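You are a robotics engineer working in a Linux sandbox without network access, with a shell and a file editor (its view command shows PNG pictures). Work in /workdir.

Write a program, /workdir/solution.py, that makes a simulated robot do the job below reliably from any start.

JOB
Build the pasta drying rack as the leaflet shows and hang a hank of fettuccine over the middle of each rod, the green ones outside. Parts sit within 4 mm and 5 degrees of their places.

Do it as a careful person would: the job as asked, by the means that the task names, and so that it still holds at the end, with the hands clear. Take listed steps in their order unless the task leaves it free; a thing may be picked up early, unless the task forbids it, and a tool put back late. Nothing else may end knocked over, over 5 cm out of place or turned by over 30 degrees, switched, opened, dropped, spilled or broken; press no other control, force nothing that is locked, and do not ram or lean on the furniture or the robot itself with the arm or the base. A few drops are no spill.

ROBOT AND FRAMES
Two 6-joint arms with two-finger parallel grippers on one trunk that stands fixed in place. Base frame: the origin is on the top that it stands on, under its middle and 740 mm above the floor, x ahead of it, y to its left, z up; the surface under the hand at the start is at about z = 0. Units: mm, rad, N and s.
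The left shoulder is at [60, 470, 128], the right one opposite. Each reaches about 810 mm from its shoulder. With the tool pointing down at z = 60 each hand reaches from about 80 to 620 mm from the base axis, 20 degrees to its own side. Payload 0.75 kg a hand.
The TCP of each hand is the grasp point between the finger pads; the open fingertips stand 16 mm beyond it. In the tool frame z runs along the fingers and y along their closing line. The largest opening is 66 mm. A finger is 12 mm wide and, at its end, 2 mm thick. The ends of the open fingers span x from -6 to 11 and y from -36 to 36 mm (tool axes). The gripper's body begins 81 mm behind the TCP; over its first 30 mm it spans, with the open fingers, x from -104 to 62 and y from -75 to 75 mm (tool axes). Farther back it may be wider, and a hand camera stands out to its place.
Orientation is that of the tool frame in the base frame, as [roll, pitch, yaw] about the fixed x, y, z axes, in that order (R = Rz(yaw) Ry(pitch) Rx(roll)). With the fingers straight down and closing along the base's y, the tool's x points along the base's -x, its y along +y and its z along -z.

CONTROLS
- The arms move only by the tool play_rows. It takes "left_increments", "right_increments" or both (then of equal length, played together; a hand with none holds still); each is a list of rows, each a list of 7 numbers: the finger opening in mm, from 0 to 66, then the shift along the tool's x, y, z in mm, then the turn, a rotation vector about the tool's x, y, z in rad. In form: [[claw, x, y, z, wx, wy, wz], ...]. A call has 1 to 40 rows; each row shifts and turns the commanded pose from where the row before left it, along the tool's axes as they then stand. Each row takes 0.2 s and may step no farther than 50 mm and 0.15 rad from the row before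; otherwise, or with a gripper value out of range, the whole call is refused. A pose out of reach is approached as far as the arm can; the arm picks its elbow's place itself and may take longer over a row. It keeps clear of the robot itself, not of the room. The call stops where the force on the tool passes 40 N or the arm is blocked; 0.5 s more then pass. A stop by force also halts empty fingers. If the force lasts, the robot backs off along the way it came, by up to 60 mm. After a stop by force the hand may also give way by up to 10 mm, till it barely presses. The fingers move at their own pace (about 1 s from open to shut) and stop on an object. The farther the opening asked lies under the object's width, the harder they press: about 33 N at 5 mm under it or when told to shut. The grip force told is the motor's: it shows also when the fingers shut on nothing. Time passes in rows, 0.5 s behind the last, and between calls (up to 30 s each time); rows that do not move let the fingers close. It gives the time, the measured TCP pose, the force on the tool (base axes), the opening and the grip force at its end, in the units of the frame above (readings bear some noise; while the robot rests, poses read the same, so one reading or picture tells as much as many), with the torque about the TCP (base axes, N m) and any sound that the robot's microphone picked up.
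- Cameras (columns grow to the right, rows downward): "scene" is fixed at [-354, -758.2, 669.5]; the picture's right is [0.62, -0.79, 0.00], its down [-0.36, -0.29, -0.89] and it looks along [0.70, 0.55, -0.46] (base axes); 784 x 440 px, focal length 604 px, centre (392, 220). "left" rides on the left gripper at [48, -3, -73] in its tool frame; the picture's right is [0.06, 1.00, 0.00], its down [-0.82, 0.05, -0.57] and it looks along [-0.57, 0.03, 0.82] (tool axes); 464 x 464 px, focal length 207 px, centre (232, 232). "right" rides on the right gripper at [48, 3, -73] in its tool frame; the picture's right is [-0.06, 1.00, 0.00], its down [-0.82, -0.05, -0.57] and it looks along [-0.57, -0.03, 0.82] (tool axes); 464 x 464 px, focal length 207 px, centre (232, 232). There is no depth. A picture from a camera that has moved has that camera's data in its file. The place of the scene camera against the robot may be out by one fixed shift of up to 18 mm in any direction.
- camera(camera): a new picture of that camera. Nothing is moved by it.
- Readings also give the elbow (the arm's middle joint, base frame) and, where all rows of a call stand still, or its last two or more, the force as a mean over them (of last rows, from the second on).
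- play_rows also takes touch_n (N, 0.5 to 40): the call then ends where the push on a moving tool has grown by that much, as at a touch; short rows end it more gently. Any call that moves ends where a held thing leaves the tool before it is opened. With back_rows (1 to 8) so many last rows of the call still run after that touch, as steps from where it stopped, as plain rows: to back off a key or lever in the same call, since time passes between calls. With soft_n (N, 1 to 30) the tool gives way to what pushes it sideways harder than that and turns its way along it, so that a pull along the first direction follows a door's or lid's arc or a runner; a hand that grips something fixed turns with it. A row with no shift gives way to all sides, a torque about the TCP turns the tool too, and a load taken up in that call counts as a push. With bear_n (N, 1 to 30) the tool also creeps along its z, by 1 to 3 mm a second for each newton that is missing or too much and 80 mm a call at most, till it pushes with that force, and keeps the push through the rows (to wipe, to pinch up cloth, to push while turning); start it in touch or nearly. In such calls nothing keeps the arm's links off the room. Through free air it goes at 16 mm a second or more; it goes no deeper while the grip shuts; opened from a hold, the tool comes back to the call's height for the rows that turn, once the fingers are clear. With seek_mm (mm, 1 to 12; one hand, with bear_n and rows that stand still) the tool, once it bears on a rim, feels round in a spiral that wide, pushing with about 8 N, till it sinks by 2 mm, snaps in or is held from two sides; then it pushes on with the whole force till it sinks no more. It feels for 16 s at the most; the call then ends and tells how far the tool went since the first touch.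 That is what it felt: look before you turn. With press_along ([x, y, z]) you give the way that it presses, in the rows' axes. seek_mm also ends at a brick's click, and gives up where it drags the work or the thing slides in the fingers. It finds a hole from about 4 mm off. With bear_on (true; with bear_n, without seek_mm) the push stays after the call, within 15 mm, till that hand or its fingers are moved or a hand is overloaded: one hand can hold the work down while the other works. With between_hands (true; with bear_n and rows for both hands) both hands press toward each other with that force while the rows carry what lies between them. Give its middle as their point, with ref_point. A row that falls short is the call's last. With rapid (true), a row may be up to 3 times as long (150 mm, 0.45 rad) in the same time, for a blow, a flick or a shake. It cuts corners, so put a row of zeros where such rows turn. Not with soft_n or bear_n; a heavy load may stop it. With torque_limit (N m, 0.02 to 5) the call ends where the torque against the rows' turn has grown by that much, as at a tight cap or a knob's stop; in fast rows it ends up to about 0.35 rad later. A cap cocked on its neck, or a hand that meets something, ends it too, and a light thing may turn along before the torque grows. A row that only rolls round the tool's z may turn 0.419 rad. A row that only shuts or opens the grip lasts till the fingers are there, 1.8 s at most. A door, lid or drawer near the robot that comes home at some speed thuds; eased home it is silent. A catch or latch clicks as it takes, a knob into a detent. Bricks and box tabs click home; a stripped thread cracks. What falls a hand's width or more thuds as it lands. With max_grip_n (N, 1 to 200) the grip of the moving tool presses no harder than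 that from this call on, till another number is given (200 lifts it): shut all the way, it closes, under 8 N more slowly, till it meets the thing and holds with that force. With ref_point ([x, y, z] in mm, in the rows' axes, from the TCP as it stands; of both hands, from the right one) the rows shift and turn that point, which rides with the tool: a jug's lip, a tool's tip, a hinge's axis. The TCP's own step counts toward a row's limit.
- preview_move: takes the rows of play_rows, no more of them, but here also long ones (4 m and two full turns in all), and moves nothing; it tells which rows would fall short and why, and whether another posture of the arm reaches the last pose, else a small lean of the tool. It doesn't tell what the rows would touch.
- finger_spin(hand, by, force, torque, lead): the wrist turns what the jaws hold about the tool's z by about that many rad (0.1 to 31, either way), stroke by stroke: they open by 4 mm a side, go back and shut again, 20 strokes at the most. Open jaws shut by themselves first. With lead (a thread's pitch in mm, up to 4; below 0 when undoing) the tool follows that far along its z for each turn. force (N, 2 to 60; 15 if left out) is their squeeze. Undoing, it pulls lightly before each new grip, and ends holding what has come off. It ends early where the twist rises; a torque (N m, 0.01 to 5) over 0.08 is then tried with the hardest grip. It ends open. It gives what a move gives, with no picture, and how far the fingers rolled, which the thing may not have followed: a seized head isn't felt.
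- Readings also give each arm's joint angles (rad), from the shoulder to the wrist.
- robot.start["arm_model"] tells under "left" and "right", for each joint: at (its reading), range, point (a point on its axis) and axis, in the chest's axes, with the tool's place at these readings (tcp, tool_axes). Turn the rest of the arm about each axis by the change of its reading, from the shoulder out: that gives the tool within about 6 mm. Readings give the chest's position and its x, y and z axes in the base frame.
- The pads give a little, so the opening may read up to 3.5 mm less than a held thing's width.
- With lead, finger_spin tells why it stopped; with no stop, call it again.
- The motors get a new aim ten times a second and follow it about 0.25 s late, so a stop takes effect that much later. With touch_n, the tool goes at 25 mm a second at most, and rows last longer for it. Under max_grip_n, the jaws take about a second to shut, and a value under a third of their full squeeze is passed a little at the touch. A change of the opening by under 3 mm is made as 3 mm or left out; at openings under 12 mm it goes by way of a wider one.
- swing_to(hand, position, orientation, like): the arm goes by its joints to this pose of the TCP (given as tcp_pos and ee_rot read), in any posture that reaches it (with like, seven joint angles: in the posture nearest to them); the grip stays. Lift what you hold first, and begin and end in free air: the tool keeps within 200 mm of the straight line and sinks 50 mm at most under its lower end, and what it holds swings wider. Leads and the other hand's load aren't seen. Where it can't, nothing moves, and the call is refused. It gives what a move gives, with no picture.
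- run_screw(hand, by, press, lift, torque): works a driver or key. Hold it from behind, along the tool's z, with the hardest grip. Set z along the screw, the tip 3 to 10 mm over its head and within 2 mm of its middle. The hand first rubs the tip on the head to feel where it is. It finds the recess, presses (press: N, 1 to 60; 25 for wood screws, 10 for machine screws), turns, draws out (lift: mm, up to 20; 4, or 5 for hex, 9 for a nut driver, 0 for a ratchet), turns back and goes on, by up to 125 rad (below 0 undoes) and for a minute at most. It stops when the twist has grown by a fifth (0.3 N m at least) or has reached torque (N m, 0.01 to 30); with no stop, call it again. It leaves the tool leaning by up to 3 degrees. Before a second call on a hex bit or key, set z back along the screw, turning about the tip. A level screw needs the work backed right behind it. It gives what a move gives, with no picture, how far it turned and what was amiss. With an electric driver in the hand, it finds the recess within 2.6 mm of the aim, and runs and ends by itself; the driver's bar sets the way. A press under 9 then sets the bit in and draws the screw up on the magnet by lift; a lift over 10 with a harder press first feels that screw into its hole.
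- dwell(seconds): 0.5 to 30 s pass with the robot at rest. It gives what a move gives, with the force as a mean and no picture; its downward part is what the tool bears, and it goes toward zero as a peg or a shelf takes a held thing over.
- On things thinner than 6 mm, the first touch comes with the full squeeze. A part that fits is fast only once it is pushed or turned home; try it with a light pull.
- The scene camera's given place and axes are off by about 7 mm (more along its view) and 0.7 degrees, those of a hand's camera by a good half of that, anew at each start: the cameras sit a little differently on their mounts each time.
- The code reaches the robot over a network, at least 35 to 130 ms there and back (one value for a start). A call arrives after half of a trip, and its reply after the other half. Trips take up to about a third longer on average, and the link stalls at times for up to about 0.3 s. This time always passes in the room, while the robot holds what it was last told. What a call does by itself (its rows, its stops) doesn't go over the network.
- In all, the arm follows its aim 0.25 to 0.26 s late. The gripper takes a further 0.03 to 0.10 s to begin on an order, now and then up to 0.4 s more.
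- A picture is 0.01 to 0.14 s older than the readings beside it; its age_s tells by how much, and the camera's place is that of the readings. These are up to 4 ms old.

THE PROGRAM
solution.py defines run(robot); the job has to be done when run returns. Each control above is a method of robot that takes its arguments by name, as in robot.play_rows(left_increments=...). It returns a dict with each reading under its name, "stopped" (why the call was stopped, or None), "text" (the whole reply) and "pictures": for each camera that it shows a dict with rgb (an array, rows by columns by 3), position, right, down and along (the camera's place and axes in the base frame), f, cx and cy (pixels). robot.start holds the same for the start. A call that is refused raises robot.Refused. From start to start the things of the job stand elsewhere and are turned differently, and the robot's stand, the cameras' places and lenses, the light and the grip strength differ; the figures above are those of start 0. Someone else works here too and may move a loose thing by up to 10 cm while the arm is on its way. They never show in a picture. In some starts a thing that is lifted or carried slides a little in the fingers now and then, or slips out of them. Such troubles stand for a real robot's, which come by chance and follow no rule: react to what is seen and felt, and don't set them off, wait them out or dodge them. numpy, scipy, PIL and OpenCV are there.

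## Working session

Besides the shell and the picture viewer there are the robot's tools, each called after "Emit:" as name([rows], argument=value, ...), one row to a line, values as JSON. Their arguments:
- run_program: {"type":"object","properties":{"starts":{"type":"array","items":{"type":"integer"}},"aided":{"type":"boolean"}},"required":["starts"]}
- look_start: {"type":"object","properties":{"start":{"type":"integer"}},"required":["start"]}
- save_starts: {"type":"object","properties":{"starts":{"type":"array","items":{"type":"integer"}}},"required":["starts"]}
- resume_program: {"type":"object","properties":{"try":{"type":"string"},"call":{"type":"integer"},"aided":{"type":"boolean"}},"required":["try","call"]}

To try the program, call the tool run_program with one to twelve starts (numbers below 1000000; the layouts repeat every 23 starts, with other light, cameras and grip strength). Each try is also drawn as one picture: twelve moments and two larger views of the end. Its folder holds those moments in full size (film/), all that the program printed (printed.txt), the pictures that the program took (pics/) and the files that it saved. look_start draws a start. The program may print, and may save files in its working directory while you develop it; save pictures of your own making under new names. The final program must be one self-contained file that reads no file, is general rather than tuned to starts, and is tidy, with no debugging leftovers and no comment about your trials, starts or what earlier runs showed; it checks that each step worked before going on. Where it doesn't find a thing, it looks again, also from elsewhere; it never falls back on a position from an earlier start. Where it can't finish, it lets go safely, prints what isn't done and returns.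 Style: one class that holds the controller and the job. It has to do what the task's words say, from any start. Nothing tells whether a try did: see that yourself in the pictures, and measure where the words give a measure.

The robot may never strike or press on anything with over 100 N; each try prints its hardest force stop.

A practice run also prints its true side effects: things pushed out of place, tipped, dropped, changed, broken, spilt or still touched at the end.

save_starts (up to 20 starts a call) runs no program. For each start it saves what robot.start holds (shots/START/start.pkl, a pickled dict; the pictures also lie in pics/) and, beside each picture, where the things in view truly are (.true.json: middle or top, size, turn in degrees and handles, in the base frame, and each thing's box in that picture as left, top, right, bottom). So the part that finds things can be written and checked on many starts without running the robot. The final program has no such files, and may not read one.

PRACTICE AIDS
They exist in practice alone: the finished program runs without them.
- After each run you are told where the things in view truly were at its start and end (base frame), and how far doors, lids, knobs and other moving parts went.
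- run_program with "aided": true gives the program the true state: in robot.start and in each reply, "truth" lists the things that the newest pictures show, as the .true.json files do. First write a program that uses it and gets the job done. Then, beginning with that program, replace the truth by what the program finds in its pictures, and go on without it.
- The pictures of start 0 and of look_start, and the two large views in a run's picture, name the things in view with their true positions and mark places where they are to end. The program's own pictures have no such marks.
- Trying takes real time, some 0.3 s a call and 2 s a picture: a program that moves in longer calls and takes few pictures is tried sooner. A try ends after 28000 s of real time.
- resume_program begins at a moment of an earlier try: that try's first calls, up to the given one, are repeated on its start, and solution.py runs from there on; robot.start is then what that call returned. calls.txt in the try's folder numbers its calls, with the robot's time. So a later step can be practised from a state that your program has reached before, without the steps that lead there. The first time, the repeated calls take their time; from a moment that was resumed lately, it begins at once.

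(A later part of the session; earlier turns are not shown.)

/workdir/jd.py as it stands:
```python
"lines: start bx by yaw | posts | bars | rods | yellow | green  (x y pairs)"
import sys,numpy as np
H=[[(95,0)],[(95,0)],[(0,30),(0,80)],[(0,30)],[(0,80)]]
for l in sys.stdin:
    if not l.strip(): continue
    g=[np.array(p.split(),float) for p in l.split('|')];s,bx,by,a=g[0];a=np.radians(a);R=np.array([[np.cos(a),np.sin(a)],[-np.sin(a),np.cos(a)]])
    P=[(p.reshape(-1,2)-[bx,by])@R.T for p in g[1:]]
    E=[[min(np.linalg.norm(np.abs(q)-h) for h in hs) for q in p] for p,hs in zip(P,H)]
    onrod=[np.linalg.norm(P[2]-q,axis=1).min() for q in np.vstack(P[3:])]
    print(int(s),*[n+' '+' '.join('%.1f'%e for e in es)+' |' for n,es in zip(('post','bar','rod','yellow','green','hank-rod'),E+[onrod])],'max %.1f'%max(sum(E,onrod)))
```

Emit:
run_program(starts=[300,301,302,303,304,305,306,307,308,309,310,311])

```text
start 300: the program ran to its end; ended at 719 s after 424 calls; force stops 0; side effects: none; picture: runs/039_start300/film.png
truly, at the start (base frame, mm): drying rack base middle [291.0, -3.0, 12.0], turned 172.0 degrees; rack post middle [417.0, 265.0, 101.0], turned -90.0 degrees; notched arm middle [323.0, -228.0, 17.0], turned -88.0 degrees; rack post middle [417.0, 170.0, 101.0], turned -90.0 degrees; notched arm middle [325.0, -288.0, 17.0], turned -88.0 degrees; drying rod middle [212.0, 241.0, 20.0], turned -101.0 degrees; spinach fettuccine hank middle [238.0, -379.0, 59.0], turned -88.0 degrees; drying rod middle [273.0, 245.0, 22.0], turned -90.0 degrees; egg fettuccine hank middle [298.0, -377.0, 59.0], turned -88.0 degrees; drying rod middle [316.0, 245.0, 22.0], turned -90.0 degrees; egg fettuccine hank middle [418.0, -373.0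, 59.0], turned -88.0 degrees; drying rod middle [359.0, 245.0, 22.0], turned -90.0 degrees; spinach fettuccine hank middle [358.0, -375.0, 59.0], turned -88.0 degrees; rod tray middle [325.0, 245.0, 11.0], turned -90.0 degrees; pasta tray middle [326.0, -316.0, 12.0], turned -88.0 degrees; leaflet middle [612.0, -410.0, 133.0], turned -92.0 degrees
truly, at the end (base frame, mm): drying rack base middle [291.0, -3.0, 12.0], turned 172.0 degrees; rack post middle [385.0, -15.0, 101.0], turned -97.0 degrees; notched arm middle [197.0, 9.0, 182.0], turned 172.0 degrees; rack post middle [197.0, 9.0, 101.0], turned 172.0 degrees; notched arm middle [385.0, -15.0, 182.0], turned -7.0 degrees; drying rod middle [294.0, 27.0, 189.0], turned -7.0 degrees; spinach fettuccine hank middle [281.0, -82.0, 143.0], turned -7.0 degrees; drying rod middle [282.0, -83.0, 189.0], turned 173.0 degrees; egg fettuccine hank middle [286.0, -32.0, 143.0], turned -7.0 degrees; drying rod middle [302.0, 77.0, 189.0], turned 173.0 degrees; egg fettuccine hank middle [294.0, 27.0, 143.0], turned -7.0 degrees; drying rod middle [288.0, -33.0, 189.0], turned 173.0 degrees; spinach fettuccine hank middle [301.0, 77.0, 143.0], turned -7.0 degrees; pasta tray middle [326.0, -316.0, 12.0], turned -88.0 degrees; rod tray middle [330.0, 245.0, 11.0], turned -90.0 degrees; leaflet middle [612.0, -410.0, 133.0], turned -92.0 degrees
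The rack is built and the pasta hangs on it.

start 301: the program ran to its end; ended at 720 s after 449 calls; force stops 0; side effects: none; picture: runs/039_start301/film.png
truly, at the start (base frame, mm): drying rack base middle [395.0, -65.0, 12.0], turned -86.0 degrees; rack post middle [417.0, 265.0, 101.0], turned -90.0 degrees; notched arm middle [325.0, -247.0, 17.0], turned -90.0 degrees; rack post middle [417.0, 170.0, 101.0], turned -90.0 degrees; notched arm middle [325.0, -307.0, 17.0], turned -90.0 degrees; drying rod middle [230.0, 245.0, 22.0], turned -90.0 degrees; spinach fettuccine hank middle [235.0, -395.0, 59.0], turned -90.0 degrees; drying rod middle [273.0, 245.0, 22.0], turned -90.0 degrees; egg fettuccine hank middle [295.0, -395.0, 59.0], turned -90.0 degrees; drying rod middle [316.0, 245.0, 22.0], turned -90.0 degrees; egg fettuccine hank middle [415.0, -395.0, 59.0], turned -90.0 degrees; drying rod middle [359.0, 245.0, 22.0], turned -90.0 degrees; spinach fettuccine hank middle [355.0, -395.0, 59.0], turned -90.0 degrees; pasta tray middle [325.0, -335.0, 12.0], turned -90.0 degrees; leaflet middle [610.0, -380.0, 133.0], turned -90.0 degrees; rod tray middle [325.0, 245.0, 11.0], turned -90.0 degrees
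truly, at the end (base frame, mm): drying rack base middle [396.0, -65.0, 12.0], turned -86.0 degrees; rack post middle [401.0, -160.0, 101.0], turned -86.0 degrees; notched arm middle [401.0, -160.0, 182.0], turned 94.0 degrees; rack post middle [390.0, 30.0, 101.0], turned -86.0 degrees; notched arm middle [390.0, 30.0, 182.0], turned 94.0 degrees; drying rod middle [426.0, -62.0, 189.0], turned 93.0 degrees; spinach fettuccine hank middle [315.0, -72.0, 143.0], turned 94.0 degrees; drying rod middle [366.0, -67.0, 189.0], turned -87.0 degrees; egg fettuccine hank middle [426.0, -63.0, 143.0], turned -87.0 degrees; drying rod middle [475.0, -58.0, 189.0], turned 94.0 degrees; egg fettuccine hank middle [366.0, -67.0, 143.0], turned -87.0 degrees; drying rod middle [315.0, -71.0, 189.0], turned 94.0 degrees; spinach fettuccine hank middle [475.0, -58.0, 143.0], turned -86.0 degrees; pasta tray middle [325.0, -335.0, 12.0], turned -90.0 degrees; rod tray middle [325.0, 245.0, 11.0], turned -90.0 degrees; leaflet middle [610.0, -380.0, 133.0], turned -90.0 degrees
The rack is built and the pasta hangs on it.

start 302: the program ran to its end; ended at 702 s after 435 calls; force stops 0; side effects: none; picture: runs/039_start302/film.png
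truly, at the start (base frame, mm): drying rack base middle [290.0, -84.0, 12.0], turned 155.0 degrees; rack post middle [417.0, 215.0, 101.0], turned -90.0 degrees; notched arm middle [326.0, -297.0, 17.0], turned -92.0 degrees; rack post middle [417.0, 120.0, 101.0], turned -90.0 degrees; notched arm middle [324.0, -357.0, 17.0], turned -92.0 degrees; drying rod middle [230.0, 195.0, 22.0], turned -90.0 degrees; spinach fettuccine hank middle [231.0, -442.0, 59.0], turned -93.0 degrees; drying rod middle [273.0, 195.0, 22.0], turned -90.0 degrees; egg fettuccine hank middle [291.0, -444.0, 59.0], turned -92.0 degrees; drying rod middle [316.0, 195.0, 22.0], turned -90.0 degrees; egg fettuccine hank middle [411.0, -448.0, 59.0], turned -92.0 degrees; drying rod middle [359.0, 195.0, 22.0], turned -90.0 degrees; spinach fettuccine hank middle [351.0, -446.0, 59.0], turned -92.0 degrees; rod tray middle [325.0, 195.0, 11.0], turned -90.0 degrees; pasta tray middle [323.0, -385.0, 12.0], turned -92.0 degrees; leaflet middle [610.0, -430.0, 133.0], turned -90.0 degrees
truly, at the end (base frame, mm): drying rack base middle [290.0, -84.0, 12.0], turned 155.0 degrees; rack post middle [204.0, -44.0, 101.0], turned -115.0 degrees; notched arm middle [204.0, -44.0, 182.0], turned 155.0 degrees; rack post middle [376.0, -124.0, 101.0], turned 155.0 degrees; notched arm middle [376.0, -123.0, 182.0], turned -25.0 degrees; drying rod middle [304.0, -57.0, 189.0], turned -25.0 degrees; spinach fettuccine hank middle [325.0, -12.0, 143.0], turned -25.0 degrees; drying rod middle [324.0, -11.0, 189.0], turned 155.0 degrees; egg fettuccine hank middle [277.0, -112.0, 143.0], turned -25.0 degrees; drying rod middle [278.0, -111.0, 189.0], turned 155.0 degrees; egg fettuccine hank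 middle [304.0, -56.0, 143.0], turned 155.0 degrees; drying rod middle [256.0, -156.0, 189.0], turned -25.0 degrees; spinach fettuccine hank middle [256.0, -156.0, 143.0], turned 155.0 degrees; pasta tray middle [323.0, -385.0, 12.0], turned -92.0 degrees; leaflet middle [610.0, -430.0, 133.0], turned -90.0 degrees; rod tray middle [325.0, 195.0, 11.0], turned -90.0 degrees
The rack is built and the pasta hangs on it.

start 303: the program ran to its end; ended at 809 s after 510 calls; force stops 0; side effects: none; picture: runs/039_start303/film.png
truly, at the start (base frame, mm): drying rack base middle [253.0, -48.0, 12.0], turned 76.0 degrees; rack post middle [417.0, 265.0, 101.0], turned -90.0 degrees; notched arm middle [325.0, -247.0, 17.0], turned -90.0 degrees; rack post middle [417.0, 170.0, 101.0], turned -90.0 degrees; notched arm middle [325.0, -307.0, 17.0], turned -90.0 degrees; drying rod middle [230.0, 245.0, 22.0], turned -90.0 degrees; spinach fettuccine hank middle [235.0, -395.0, 59.0], turned -90.0 degrees; drying rod middle [273.0, 245.0, 22.0], turned -90.0 degrees; egg fettuccine hank middle [295.0, -395.0, 59.0], turned -90.0 degrees; drying rod middle [316.0, 245.0, 22.0], turned -90.0 degrees; egg fettuccine hank middle [495.0, -415.0, 38.0], turned 90.0 degrees; drying rod middle [359.0, 245.0, 22.0], turned -90.0 degrees; spinach fettuccine hank middle [355.0, -395.0, 59.0], turned -90.0 degrees; rod tray middle [325.0, 245.0, 11.0], turned -90.0 degrees; pasta tray middle [325.0, -335.0, 12.0], turned -90.0 degrees; leaflet middle [611.0, -333.0, 133.0], turned -88.0 degrees
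truly, at the end (base frame, mm): drying rack base middle [253.0, -48.0, 12.0], turned 76.0 degrees; rack post middle [229.0, -140.0, 101.0], turned -105.0 degrees; notched arm middle [229.0, -140.0, 182.0], turned 75.0 degrees; rack post middle [277.0, 44.0, 101.0], turned -104.0 degrees; notched arm middle [277.0, 44.0, 182.0], turned 76.0 degrees; drying rod middle [282.0, -56.0, 189.0], turned 75.0 degrees; spinach fettuccine hank middle [176.0, -28.0, 143.0], turned -104.0 degrees; drying rod middle [224.0, -41.0, 189.0], turned 75.0 degrees; egg fettuccine hank middle [224.0, -40.0, 143.0], turned 75.0 degrees; drying rod middle [176.0, -27.0, 189.0], turned 75.0 degrees; egg fettuccine hank middle [281.0, -57.0, 143.0], turned -105.0 degrees; drying rod middle [330.0, -69.0, 189.0], turned 76.0 degrees; spinach fettuccine hank middle [330.0, -68.0, 143.0], turned -104.0 degrees; pasta tray middle [325.0, -335.0, 12.0], turned -90.0 degrees; rod tray middle [325.0, 245.0, 11.0], turned -90.0 degrees; leaflet middle [615.0, -333.0, 133.0], turned -88.0 degrees
The rack is built and the pasta hangs on it.

start 304: the program ran to its end; ended at 734 s after 459 calls; force stops 0; side effects: none; picture: runs/039_start304/film.png
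truly, at the start (base frame, mm): drying rack base middle [306.0, -7.0, 12.0], turned 10.0 degrees; rack post middle [417.0, 265.0, 101.0], turned -90.0 degrees; notched arm middle [323.0, -232.0, 17.0], turned -87.0 degrees; rack post middle [417.0, 170.0, 101.0], turned -90.0 degrees; notched arm middle [325.0, -292.0, 17.0], turned -87.0 degrees; drying rod middle [230.0, 245.0, 22.0], turned -90.0 degrees; spinach fettuccine hank middle [240.0, -384.0, 59.0], turned -87.0 degrees; drying rod middle [273.0, 245.0, 22.0], turned -90.0 degrees; egg fettuccine hank middle [300.0, -381.0, 59.0], turned -87.0 degrees; drying rod middle [316.0, 245.0, 22.0], turned -90.0 degrees; egg fettuccine hank middle [420.0, -375.0, 59.0], turned -87.0 degrees; drying rod middle [359.0, 245.0, 22.0], turned -90.0 degrees; spinach fettuccine hank middle [360.0, -378.0, 59.0], turned -87.0 degrees; pasta tray middle [327.0, -320.0, 12.0], turned -87.0 degrees; rod tray middle [325.0, 245.0, 11.0], turned -90.0 degrees; leaflet middle [610.0, -384.0, 133.0], turned -88.0 degrees
truly, at the end (base frame, mm): drying rack base middle [306.0, -7.0, 12.0], turned 10.0 degrees; rack post middle [400.0, 9.0, 101.0], turned -82.0 degrees; notched arm middle [213.0, -23.0, 182.0], turned -171.0 degrees; rack post middle [213.0, -23.0, 101.0], turned -81.0 degrees; notched arm middle [400.0, 9.0, 182.0], turned 10.0 degrees; drying rod middle [300.0, 22.0, 189.0], turned -170.0 degrees; spinach fettuccine hank middle [320.0, -86.0, 143.0], turned 10.0 degrees; drying rod middle [311.0, -37.0, 189.0], turned 10.0 degrees; egg fettuccine hank middle [311.0, -37.0, 143.0], turned 10.0 degrees; drying rod middle [293.0, 72.0, 189.0], turned 10.0 degrees; egg fettuccine hank middle [299.0, 22.0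, 143.0], turned -170.0 degrees; drying rod middle [320.0, -86.0, 189.0], turned 10.0 degrees; spinach fettuccine hank middle [293.0, 72.0, 143.0], turned 10.0 degrees; pasta tray middle [327.0, -320.0, 12.0], turned -87.0 degrees; rod tray middle [325.0, 245.0, 11.0], turned -90.0 degrees; leaflet middle [610.0, -384.0, 133.0], turned -88.0 degrees
The rack is built and the pasta hangs on it.

start 305: the program ran to its end; ended at 955 s after 570 calls; force stops 0; side effects: none; picture: runs/039_start305/film.png
truly, at the start (base frame, mm): drying rack base middle [247.0, -60.0, 12.0], turned -169.0 degrees; rack post middle [417.0, 265.0, 101.0], turned -90.0 degrees; notched arm middle [325.0, -247.0, 17.0], turned -92.0 degrees; rack post middle [417.0, 170.0, 101.0], turned -90.0 degrees; notched arm middle [322.0, -327.0, 17.0], turned 80.0 degrees; drying rod middle [230.0, 245.0, 22.0], turned -90.0 degrees; spinach fettuccine hank middle [229.0, -391.0, 59.0], turned -92.0 degrees; drying rod middle [273.0, 245.0, 22.0], turned -90.0 degrees; egg fettuccine hank middle [288.0, -394.0, 59.0], turned -92.0 degrees; drying rod middle [316.0, 245.0, 22.0], turned -90.0 degrees; egg fettuccine hank middle [490.0, -405.0, 35.0], turned -92.0 degrees; drying rod middle [359.0, 245.0, 22.0], turned -90.0 degrees; spinach fettuccine hank middle [348.0, -396.0, 59.0], turned -92.0 degrees; pasta tray middle [321.0, -335.0, 12.0], turned -92.0 degrees; leaflet middle [614.0, -326.0, 133.0], turned -91.0 degrees; rod tray middle [325.0, 245.0, 11.0], turned -90.0 degrees
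truly, at the end (base frame, mm): drying rack base middle [247.0, -59.0, 12.0], turned -169.0 degrees; rack post middle [340.0, -41.0, 101.0], turned -80.0 degrees; notched arm middle [340.0, -41.0, 182.0], turned 10.0 degrees; rack post middle [154.0, -78.0, 101.0], turned -79.0 degrees; notched arm middle [154.0, -78.0, 182.0], turned 11.0 degrees; drying rod middle [241.0, -30.0, 189.0], turned 11.0 degrees; spinach fettuccine hank middle [263.0, -138.0, 143.0], turned 11.0 degrees; drying rod middle [254.0, -89.0, 189.0], turned -169.0 degrees; egg fettuccine hank middle [240.0, -30.0, 143.0], turned -169.0 degrees; drying rod middle [263.0, -138.0, 189.0], turned -169.0 degrees; egg fettuccine hank middle [253.0, -89.0, 143.0], turned 11.0 degrees; drying rod middle [233.0, 19.0, 189.0], turned -169.0 degrees; spinach fettuccine hank middle [231.0, 18.0, 143.0], turned 11.0 degrees; pasta tray middle [320.0, -335.0, 12.0], turned -93.0 degrees; rod tray middle [324.0, 245.0, 11.0], turned -90.0 degrees; leaflet middle [622.0, -327.0, 133.0], turned -90.0 degrees
Trouble: the right arm was stopped: stopped in row 6 (right hand): the held thing left the tool; the commanded pose is now the measured one
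The rack is built and the pasta hangs on it.

start 306: the program ran to its end; ended at 742 s after 481 calls; force stops 0; side effects: none; picture: runs/039_start306/film.png
truly, at the start (base frame, mm): drying rack base middle [325.0, -141.0, 12.0], turned 13.0 degrees; rack post middle [417.0, 165.0, 101.0], turned -90.0 degrees; notched arm middle [343.0, -318.0, 17.0], turned -101.0 degrees; rack post middle [417.0, 70.0, 101.0], turned -90.0 degrees; notched arm middle [331.0, -377.0, 17.0], turned -101.0 degrees; drying rod middle [230.0, 145.0, 22.0], turned -90.0 degrees; spinach fettuccine hank middle [227.0, -447.0, 59.0], turned -101.0 degrees; drying rod middle [273.0, 145.0, 22.0], turned -90.0 degrees; egg fettuccine hank middle [285.0, -458.0, 59.0], turned -101.0 degrees; drying rod middle [316.0, 145.0, 22.0], turned -90.0 degrees; egg fettuccine hank middle [403.0, -480.0, 59.0], turned -101.0 degrees; drying rod middle [359.0, 145.0, 22.0], turned -90.0 degrees; spinach fettuccine hank middle [344.0, -469.0, 59.0], turned -101.0 degrees; pasta tray middle [326.0, -404.0, 12.0], turned -101.0 degrees; leaflet middle [615.0, -471.0, 133.0], turned -92.0 degrees; rod tray middle [325.0, 145.0, 11.0], turned -90.0 degrees
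truly, at the end (base frame, mm): drying rack base middle [326.0, -141.0, 12.0], turned 13.0 degrees; rack post middle [418.0, -120.0, 101.0], turned -77.0 degrees; notched arm middle [418.0, -120.0, 182.0], turned -167.0 degrees; rack post middle [233.0, -162.0, 101.0], turned -77.0 degrees; notched arm middle [233.0, -162.0, 182.0], turned 13.0 degrees; drying rod middle [341.0, -220.0, 189.0], turned -167.0 degrees; spinach fettuccine hank middle [343.0, -219.0, 143.0], turned 13.0 degrees; drying rod middle [308.0, -63.0, 189.0], turned -167.0 degrees; egg fettuccine hank middle [331.0, -170.0, 143.0], turned 13.0 degrees; drying rod middle [318.0, -112.0, 189.0], turned -167.0 degrees; egg fettuccine hank middle [318.0, -112.0, 143.0], turned -167.0 degrees; drying rod middle [333.0, -169.0, 189.0], turned 13.0 degrees; spinach fettuccine hank middle [308.0, -63.0, 143.0], turned 13.0 degrees; pasta tray middle [326.0, -404.0, 12.0], turned -101.0 degrees; leaflet middle [615.0, -471.0, 133.0], turned -92.0 degrees; rod tray middle [325.0, 145.0, 11.0], turned -90.0 degrees
The rack is built and the pasta hangs on it.

start 307: the program ran to its end; ended at 666 s after 401 calls; force stops 0; side effects: none; picture: runs/039_start307/film.png
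truly, at the start (base frame, mm): drying rack base middle [301.0, -181.0, 12.0], turned 169.0 degrees; rack post middle [417.0, 165.0, 101.0], turned -90.0 degrees; notched arm middle [325.0, -347.0, 17.0], turned -90.0 degrees; rack post middle [417.0, 70.0, 101.0], turned -90.0 degrees; notched arm middle [325.0, -407.0, 17.0], turned -90.0 degrees; drying rod middle [230.0, 145.0, 22.0], turned -90.0 degrees; spinach fettuccine hank middle [235.0, -495.0, 59.0], turned -90.0 degrees; drying rod middle [273.0, 145.0, 22.0], turned -90.0 degrees; egg fettuccine hank middle [295.0, -495.0, 59.0], turned -90.0 degrees; drying rod middle [316.0, 145.0, 22.0], turned -90.0 degrees; egg fettuccine hank middle [415.0, -495.0, 59.0], turned -90.0 degrees; drying rod middle [359.0, 145.0, 22.0], turned -90.0 degrees; spinach fettuccine hank middle [355.0, -495.0, 59.0], turned -90.0 degrees; pasta tray middle [325.0, -435.0, 12.0], turned -90.0 degrees; rod tray middle [325.0, 145.0, 11.0], turned -90.0 degrees; leaflet middle [610.0, -480.0, 133.0], turned -90.0 degrees
truly, at the end (base frame, mm): drying rack base middle [302.0, -181.0, 12.0], turned 169.0 degrees; rack post middle [208.0, -163.0, 101.0], turned -100.0 degrees; notched arm middle [395.0, -199.0, 182.0], turned -10.0 degrees; rack post middle [395.0, -199.0, 101.0], turned 169.0 degrees; notched arm middle [208.0, -164.0, 182.0], turned -10.0 degrees; drying rod middle [295.0, -211.0, 189.0], turned 169.0 degrees; spinach fettuccine hank middle [318.0, -103.0, 143.0], turned 169.0 degrees; drying rod middle [286.0, -260.0, 189.0], turned 169.0 degrees; egg fettuccine hank middle [307.0, -152.0, 143.0], turned 169.0 degrees; drying rod middle [317.0, -103.0, 189.0], turned 169.0 degrees; egg fettuccine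 hank middle [295.0, -211.0, 143.0], turned -11.0 degrees; drying rod middle [308.0, -152.0, 189.0], turned 169.0 degrees; spinach fettuccine hank middle [286.0, -260.0, 143.0], turned 169.0 degrees; pasta tray middle [325.0, -435.0, 12.0], turned -90.0 degrees; leaflet middle [610.0, -480.0, 133.0], turned -90.0 degrees; rod tray middle [325.0, 145.0, 11.0], turned -90.0 degrees
The rack is built and the pasta hangs on it.

start 308: the program ran to its end; ended at 771 s after 458 calls; force stops 0; side effects: none; picture: runs/039_start308/film.png
truly, at the start (base frame, mm): drying rack base middle [371.0, -29.0, 12.0], turned 156.0 degrees; rack post middle [417.0, 265.0, 101.0], turned -90.0 degrees; notched arm middle [325.0, -247.0, 17.0], turned -90.0 degrees; rack post middle [417.0, 170.0, 101.0], turned -90.0 degrees; notched arm middle [369.0, -186.0, 13.0], turned 95.0 degrees; drying rod middle [230.0, 245.0, 22.0], turned -90.0 degrees; spinach fettuccine hank middle [235.0, -395.0, 59.0], turned -90.0 degrees; drying rod middle [273.0, 245.0, 22.0], turned -90.0 degrees; egg fettuccine hank middle [295.0, -395.0, 59.0], turned -90.0 degrees; drying rod middle [316.0, 245.0, 22.0], turned -90.0 degrees; egg fettuccine hank middle [415.0, -395.0, 59.0], turned -90.0 degrees; drying rod middle [359.0, 245.0, 22.0], turned -90.0 degrees; spinach fettuccine hank middle [355.0, -395.0, 59.0], turned -90.0 degrees; pasta tray middle [325.0, -335.0, 12.0], turned -90.0 degrees; rod tray middle [325.0, 245.0, 11.0], turned -90.0 degrees; leaflet middle [610.0, -380.0, 133.0], turned -90.0 degrees
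truly, at the end (base frame, mm): drying rack base middle [371.0, -29.0, 12.0], turned 156.0 degrees; rack post middle [284.0, 9.0, 101.0], turned -114.0 degrees; notched arm middle [458.0, -67.0, 182.0], turned -24.0 degrees; rack post middle [458.0, -67.0, 101.0], turned -24.0 degrees; notched arm middle [284.0, 9.0, 182.0], turned -24.0 degrees; drying rod middle [383.0, -2.0, 189.0], turned 156.0 degrees; spinach fettuccine hank middle [404.0, 44.0, 143.0], turned 156.0 degrees; drying rod middle [358.0, -57.0, 189.0], turned 156.0 degrees; egg fettuccine hank middle [383.0, -2.0, 143.0], turned 156.0 degrees; drying rod middle [405.0, 43.0, 189.0], turned -24.0 degrees; egg fettuccine hank middle [359.0, -57.0, 143.0], turned 156.0 degrees; drying rod middle [338.0, -102.0, 189.0], turned 156.0 degrees; spinach fettuccine hank middle [337.0, -101.0, 143.0], turned 156.0 degrees; pasta tray middle [325.0, -335.0, 12.0], turned -90.0 degrees; rod tray middle [324.0, 245.0, 11.0], turned -90.0 degrees; leaflet middle [610.0, -380.0, 133.0], turned -90.0 degrees
The rack is built and the pasta hangs on it.

start 309: the program ran to its end; ended at 692 s after 464 calls; force stops 0; side effects: none; picture: runs/039_start309/film.png
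truly, at the start (base frame, mm): drying rack base middle [298.0, -56.0, 12.0], turned -1.0 degrees; rack post middle [417.0, 265.0, 101.0], turned -90.0 degrees; notched arm middle [324.0, -251.0, 17.0], turned -92.0 degrees; rack post middle [417.0, 170.0, 101.0], turned -90.0 degrees; notched arm middle [322.0, -311.0, 17.0], turned -92.0 degrees; drying rod middle [230.0, 245.0, 22.0], turned -90.0 degrees; spinach fettuccine hank middle [229.0, -396.0, 59.0], turned -92.0 degrees; drying rod middle [273.0, 245.0, 22.0], turned -90.0 degrees; egg fettuccine hank middle [289.0, -398.0, 59.0], turned -92.0 degrees; drying rod middle [316.0, 245.0, 22.0], turned -90.0 degrees; egg fettuccine hank middle [409.0, -402.0, 59.0], turned -92.0 degrees; drying rod middle [359.0, 245.0, 22.0], turned -90.0 degrees; spinach fettuccine hank middle [349.0, -400.0, 59.0], turned -92.0 degrees; rod tray middle [325.0, 245.0, 11.0], turned -90.0 degrees; pasta tray middle [321.0, -339.0, 12.0], turned -92.0 degrees
truly, at the end (base frame, mm): drying rack base middle [298.0, -56.0, 12.0], turned -1.0 degrees; rack post middle [393.0, -59.0, 101.0], turned -91.0 degrees; notched arm middle [204.0, -54.0, 182.0], turned 178.0 degrees; rack post middle [204.0, -54.0, 101.0], turned -91.0 degrees; notched arm middle [392.0, -59.0, 182.0], turned -1.0 degrees; drying rod middle [299.0, -26.0, 189.0], turned 179.0 degrees; spinach fettuccine hank middle [300.0, 23.0, 143.0], turned -1.0 degrees; drying rod middle [298.0, -86.0, 189.0], turned 179.0 degrees; egg fettuccine hank middle [297.0, -86.0, 143.0], turned 179.0 degrees; drying rod middle [301.0, 24.0, 189.0], turned 179.0 degrees; egg fettuccine hank middle [299.0, -26.0, 143.0], turned 178.0 degrees; drying rod middle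 [297.0, -136.0, 189.0], turned 179.0 degrees; spinach fettuccine hank middle [296.0, -136.0, 143.0], turned 179.0 degrees; pasta tray middle [321.0, -339.0, 12.0], turned -92.0 degrees; rod tray middle [325.0, 245.0, 11.0], turned -90.0 degrees; leaflet middle [610.0, -380.0, 133.0], turned -90.0 degrees
The rack is built and the pasta hangs on it.

start 310: the program ran to its end; ended at 719 s after 447 calls; force stops 0; side effects: none; picture: runs/039_start310/film.png
truly, at the start (base frame, mm): drying rack base middle [276.0, -26.0, 12.0], turned -26.0 degrees; rack post middle [417.0, 265.0, 101.0], turned -90.0 degrees; notched arm middle [331.0, -220.0, 17.0], turned -92.0 degrees; rack post middle [417.0, 170.0, 101.0], turned -90.0 degrees; notched arm middle [329.0, -280.0, 17.0], turned -92.0 degrees; drying rod middle [230.0, 245.0, 22.0], turned -90.0 degrees; spinach fettuccine hank middle [236.0, -365.0, 59.0], turned -92.0 degrees; drying rod middle [273.0, 245.0, 22.0], turned -90.0 degrees; egg fettuccine hank middle [292.0, -328.0, 59.0], turned -169.0 degrees; drying rod middle [316.0, 245.0, 22.0], turned -90.0 degrees; egg fettuccine hank middle [416.0, -371.0, 59.0], turned -92.0 degrees; drying rod middle [359.0, 245.0, 22.0], turned -90.0 degrees; spinach fettuccine hank middle [356.0, -369.0, 59.0], turned -92.0 degrees; pasta tray middle [328.0, -308.0, 12.0], turned -92.0 degrees; rod tray middle [325.0, 245.0, 11.0], turned -90.0 degrees; leaflet middle [610.0, -383.0, 133.0], turned -90.0 degrees
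truly, at the end (base frame, mm): drying rack base middle [276.0, -26.0, 12.0], turned -26.0 degrees; rack post middle [361.0, -68.0, 101.0], turned -116.0 degrees; notched arm middle [361.0, -69.0, 182.0], turned 154.0 degrees; rack post middle [191.0, 16.0, 101.0], turned -116.0 degrees; notched arm middle [191.0, 16.0, 182.0], turned 154.0 degrees; drying rod middle [290.0, 1.0, 189.0], turned -26.0 degrees; spinach fettuccine hank middle [240.0, -98.0, 143.0], turned 154.0 degrees; drying rod middle [310.0, 46.0, 189.0], turned -26.0 degrees; egg fettuccine hank middle [290.0, 1.0, 143.0], turned -26.0 degrees; drying rod middle [263.0, -53.0, 189.0], turned 154.0 degrees; egg fettuccine hank middle [263.0, -53.0, 143.0], turned -26.0 degrees; drying rod middle [239.0, -98.0, 189.0], turned -26.0 degrees; spinach fettuccine hank middle [310.0, 46.0, 143.0], turned -26.0 degrees; pasta tray middle [328.0, -308.0, 12.0], turned -92.0 degrees; rod tray middle [324.0, 245.0, 11.0], turned -90.0 degrees; leaflet middle [610.0, -383.0, 133.0], turned -90.0 degrees
The rack is built and the pasta hangs on it.

start 311: the program ran to its end; ended at 768 s after 498 calls; force stops 0; side effects: none; picture: runs/039_start311/film.png
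truly, at the start (base frame, mm): drying rack base middle [249.0, -47.0, 12.0], turned 20.0 degrees; rack post middle [417.0, 265.0, 101.0], turned -90.0 degrees; notched arm middle [332.0, -232.0, 17.0], turned -95.0 degrees; rack post middle [417.0, 170.0, 101.0], turned -90.0 degrees; notched arm middle [327.0, -291.0, 17.0], turned -95.0 degrees; drying rod middle [230.0, 245.0, 22.0], turned -90.0 degrees; spinach fettuccine hank middle [229.0, -371.0, 59.0], turned -95.0 degrees; drying rod middle [273.0, 245.0, 22.0], turned -90.0 degrees; egg fettuccine hank middle [289.0, -376.0, 59.0], turned -95.0 degrees; drying rod middle [316.0, 245.0, 22.0], turned -90.0 degrees; egg fettuccine hank middle [409.0, -387.0, 59.0], turned -95.0 degrees; drying rod middle [359.0, 245.0, 22.0], turned -90.0 degrees; spinach fettuccine hank middle [349.0, -382.0, 59.0], turned -95.0 degrees; pasta tray middle [324.0, -319.0, 12.0], turned -95.0 degrees; rod tray middle [325.0, 245.0, 11.0], turned -90.0 degrees; leaflet middle [613.0, -282.0, 133.0], turned -92.0 degrees
truly, at the end (base frame, mm): drying rack base middle [248.0, -45.0, 12.0], turned 19.0 degrees; rack post middle [337.0, -15.0, 101.0], turned -71.0 degrees; notched arm middle [158.0, -75.0, 182.0], turned -161.0 degrees; rack post middle [158.0, -75.0, 101.0], turned 109.0 degrees; notched arm middle [337.0, -15.0, 182.0], turned 19.0 degrees; drying rod middle [240.0, -16.0, 189.0], turned -161.0 degrees; spinach fettuccine hank middle [222.0, 31.0, 143.0], turned -161.0 degrees; drying rod middle [258.0, -74.0, 189.0], turned -161.0 degrees; egg fettuccine hank middle [239.0, -17.0, 143.0], turned -161.0 degrees; drying rod middle [221.0, 31.0, 189.0], turned -161.0 degrees; egg fettuccine hank middle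 [258.0, -73.0, 143.0], turned 19.0 degrees; drying rod middle [272.0, -121.0, 189.0], turned -161.0 degrees; spinach fettuccine hank middle [271.0, -121.0, 143.0], turned 19.0 degrees; pasta tray middle [324.0, -319.0, 12.0], turned -95.0 degrees; rod tray middle [324.0, 245.0, 11.0], turned -90.0 degrees; leaflet middle [613.0, -282.0, 133.0], turned -92.0 degrees
The rack is built and the pasta hangs on it.
```

```bash
cd /workdir && python3 jd.py <<'E'
300 291 -3 172.5|385 -15 197 9|197 9 385 -15|294 27 282 -83 302 77 288 -33|286 -32 294 27|281 -82 301 77
301 396 -65 -86.4|401 -160 390 30|401 -160 390 30|426 -62 366 -67 475 -58 315 -71|426 -63 366 -67|315 -72 475 -58
302 290 -84 155|204 -44 376 -124|204 -44 376 -123|304 -57 324 -11 278 -111 256 -156|277 -112 304 -56|325 -12 256 -156
303 253 -48 75.5|229 -140 277 44|229 -140 277 44|282 -56 224 -41 176 -27 330 -69|224 -40 281 -57|176 -28 330 -68
304 306 -7 10|400 9 213 -23|213 -23 400 9|300 22 311 -37 293 72 320 -86|311 -37 299 22|320 -86 293 72
305 247 -59 -169|340 -41 154 -78|340 -41 154 -78|241 -30 254 -89 263 -138 233 19|240 -30 253 -89|263 -138 231 18
306 326 -141 13|418 -120 233 -162|418 -120 233 -162|341 -220 308 -63 318 -112 333 -169|331 -170 318 -112|343 -219 308 -63
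307 302 -181 169|208 -163 395 -199|395 -199 208 -164|295 -211 286 -260 317 -103 308 -152|307 -152 295 -211|318 -103 286 -260
308 371 -29 156|284 9 458 -67|458 -67 284 9|383 -2 358 -57 405 43 338 -102|383 -2 359 -57|404 44 337 -101
309 298 -56 -1.4|393 -59 204 -54|204 -54 392 -59|299 -26 298 -86 301 24 297 -136|297 -86 299 -26|300 23 296 -136
310 276 -26 -26|361 -68 191 16|361 -69 191 16|290 1 310 46 263 -53 239 -98|290 1 263 -53|240 -98 310 46
311 248 -45 19|337 -15 158 -75|158 -75 337 -15|240 -16 258 -74 221 31 272 -121|239 -17 258 -73|222 31 271 -121
E
```

```text
300 post 0.4 0.4 | bar 0.4 0.4 | rod 1.0 1.6 0.9 1.0 | yellow 1.3 1.0 | green 0.5 0.8 | hank-rod 2.2 0.0 1.4 1.0 | max 2.2
301 post 1.0 0.2 | bar 1.0 0.2 | rod 1.1 0.1 2.1 1.5 | yellow 0.1 0.1 | green 2.3 2.1 | hank-rod 1.0 0.0 1.0 0.0 | max 2.3
302 post 0.2 0.2 | bar 0.2 1.2 | rod 1.3 0.5 0.7 0.5 | yellow 0.9 1.6 | green 1.3 0.5 | hank-rod 1.4 1.0 1.4 0.0 | max 1.6
303 post 0.2 0.2 | bar 0.2 0.2 | rod 0.5 0.5 1.1 1.1 | yellow 0.5 1.8 | green 0.5 0.5 | hank-rod 1.0 1.4 1.0 1.0 | max 1.8
304 post 0.7 0.7 | bar 0.7 0.7 | rod 1.0 0.5 0.9 0.2 | yellow 0.5 1.9 | green 0.2 0.9 | hank-rod 0.0 1.0 0.0 0.0 | max 1.9
305 post 0.3 0.9 | bar 0.3 0.9 | rod 0.5 1.4 0.9 1.4 | yellow 1.4 0.6 | green 0.9 1.7 | hank-rod 1.0 1.0 0.0 2.2 | max 2.2
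306 post 0.7 0.6 | bar 0.7 0.6 | rod 3.2 0.1 1.3 1.3 | yellow 1.8 1.3 | green 1.0 0.1 | hank-rod 2.2 0.0 2.2 0.0 | max 3.2
307 post 0.8 0.3 | bar 0.3 1.4 | rod 1.4 0.9 0.6 0.5 | yellow 0.9 1.4 | green 0.9 0.9 | hank-rod 1.0 0.0 1.0 0.0 | max 1.4
308 post 0.7 0.7 | bar 0.7 0.7 | rod 0.5 1.0 1.8 0.5 | yellow 0.5 0.6 | green 0.5 1.8 | hank-rod 0.0 1.0 1.4 1.4 | max 1.8
309 post 0.7 1.0 | bar 1.0 1.2 | rod 0.3 0.7 1.0 1.0 | yellow 0.3 0.3 | green 1.0 0.1 | hank-rod 1.0 0.0 1.4 1.0 | max 1.4
310 post 0.5 0.5 | bar 1.4 0.5 | rod 0.8 1.1 0.2 1.9 | yellow 0.8 0.2 | green 0.9 1.1 | hank-rod 0.0 0.0 1.0 0.0 | max 1.9
311 post 1.2 0.9 | bar 0.9 1.2 | rod 1.9 0.7 1.0 2.1 | yellow 0.8 0.4 | green 0.4 3.1 | hank-rod 1.4 1.0 1.0 1.0 | max 3.1
```

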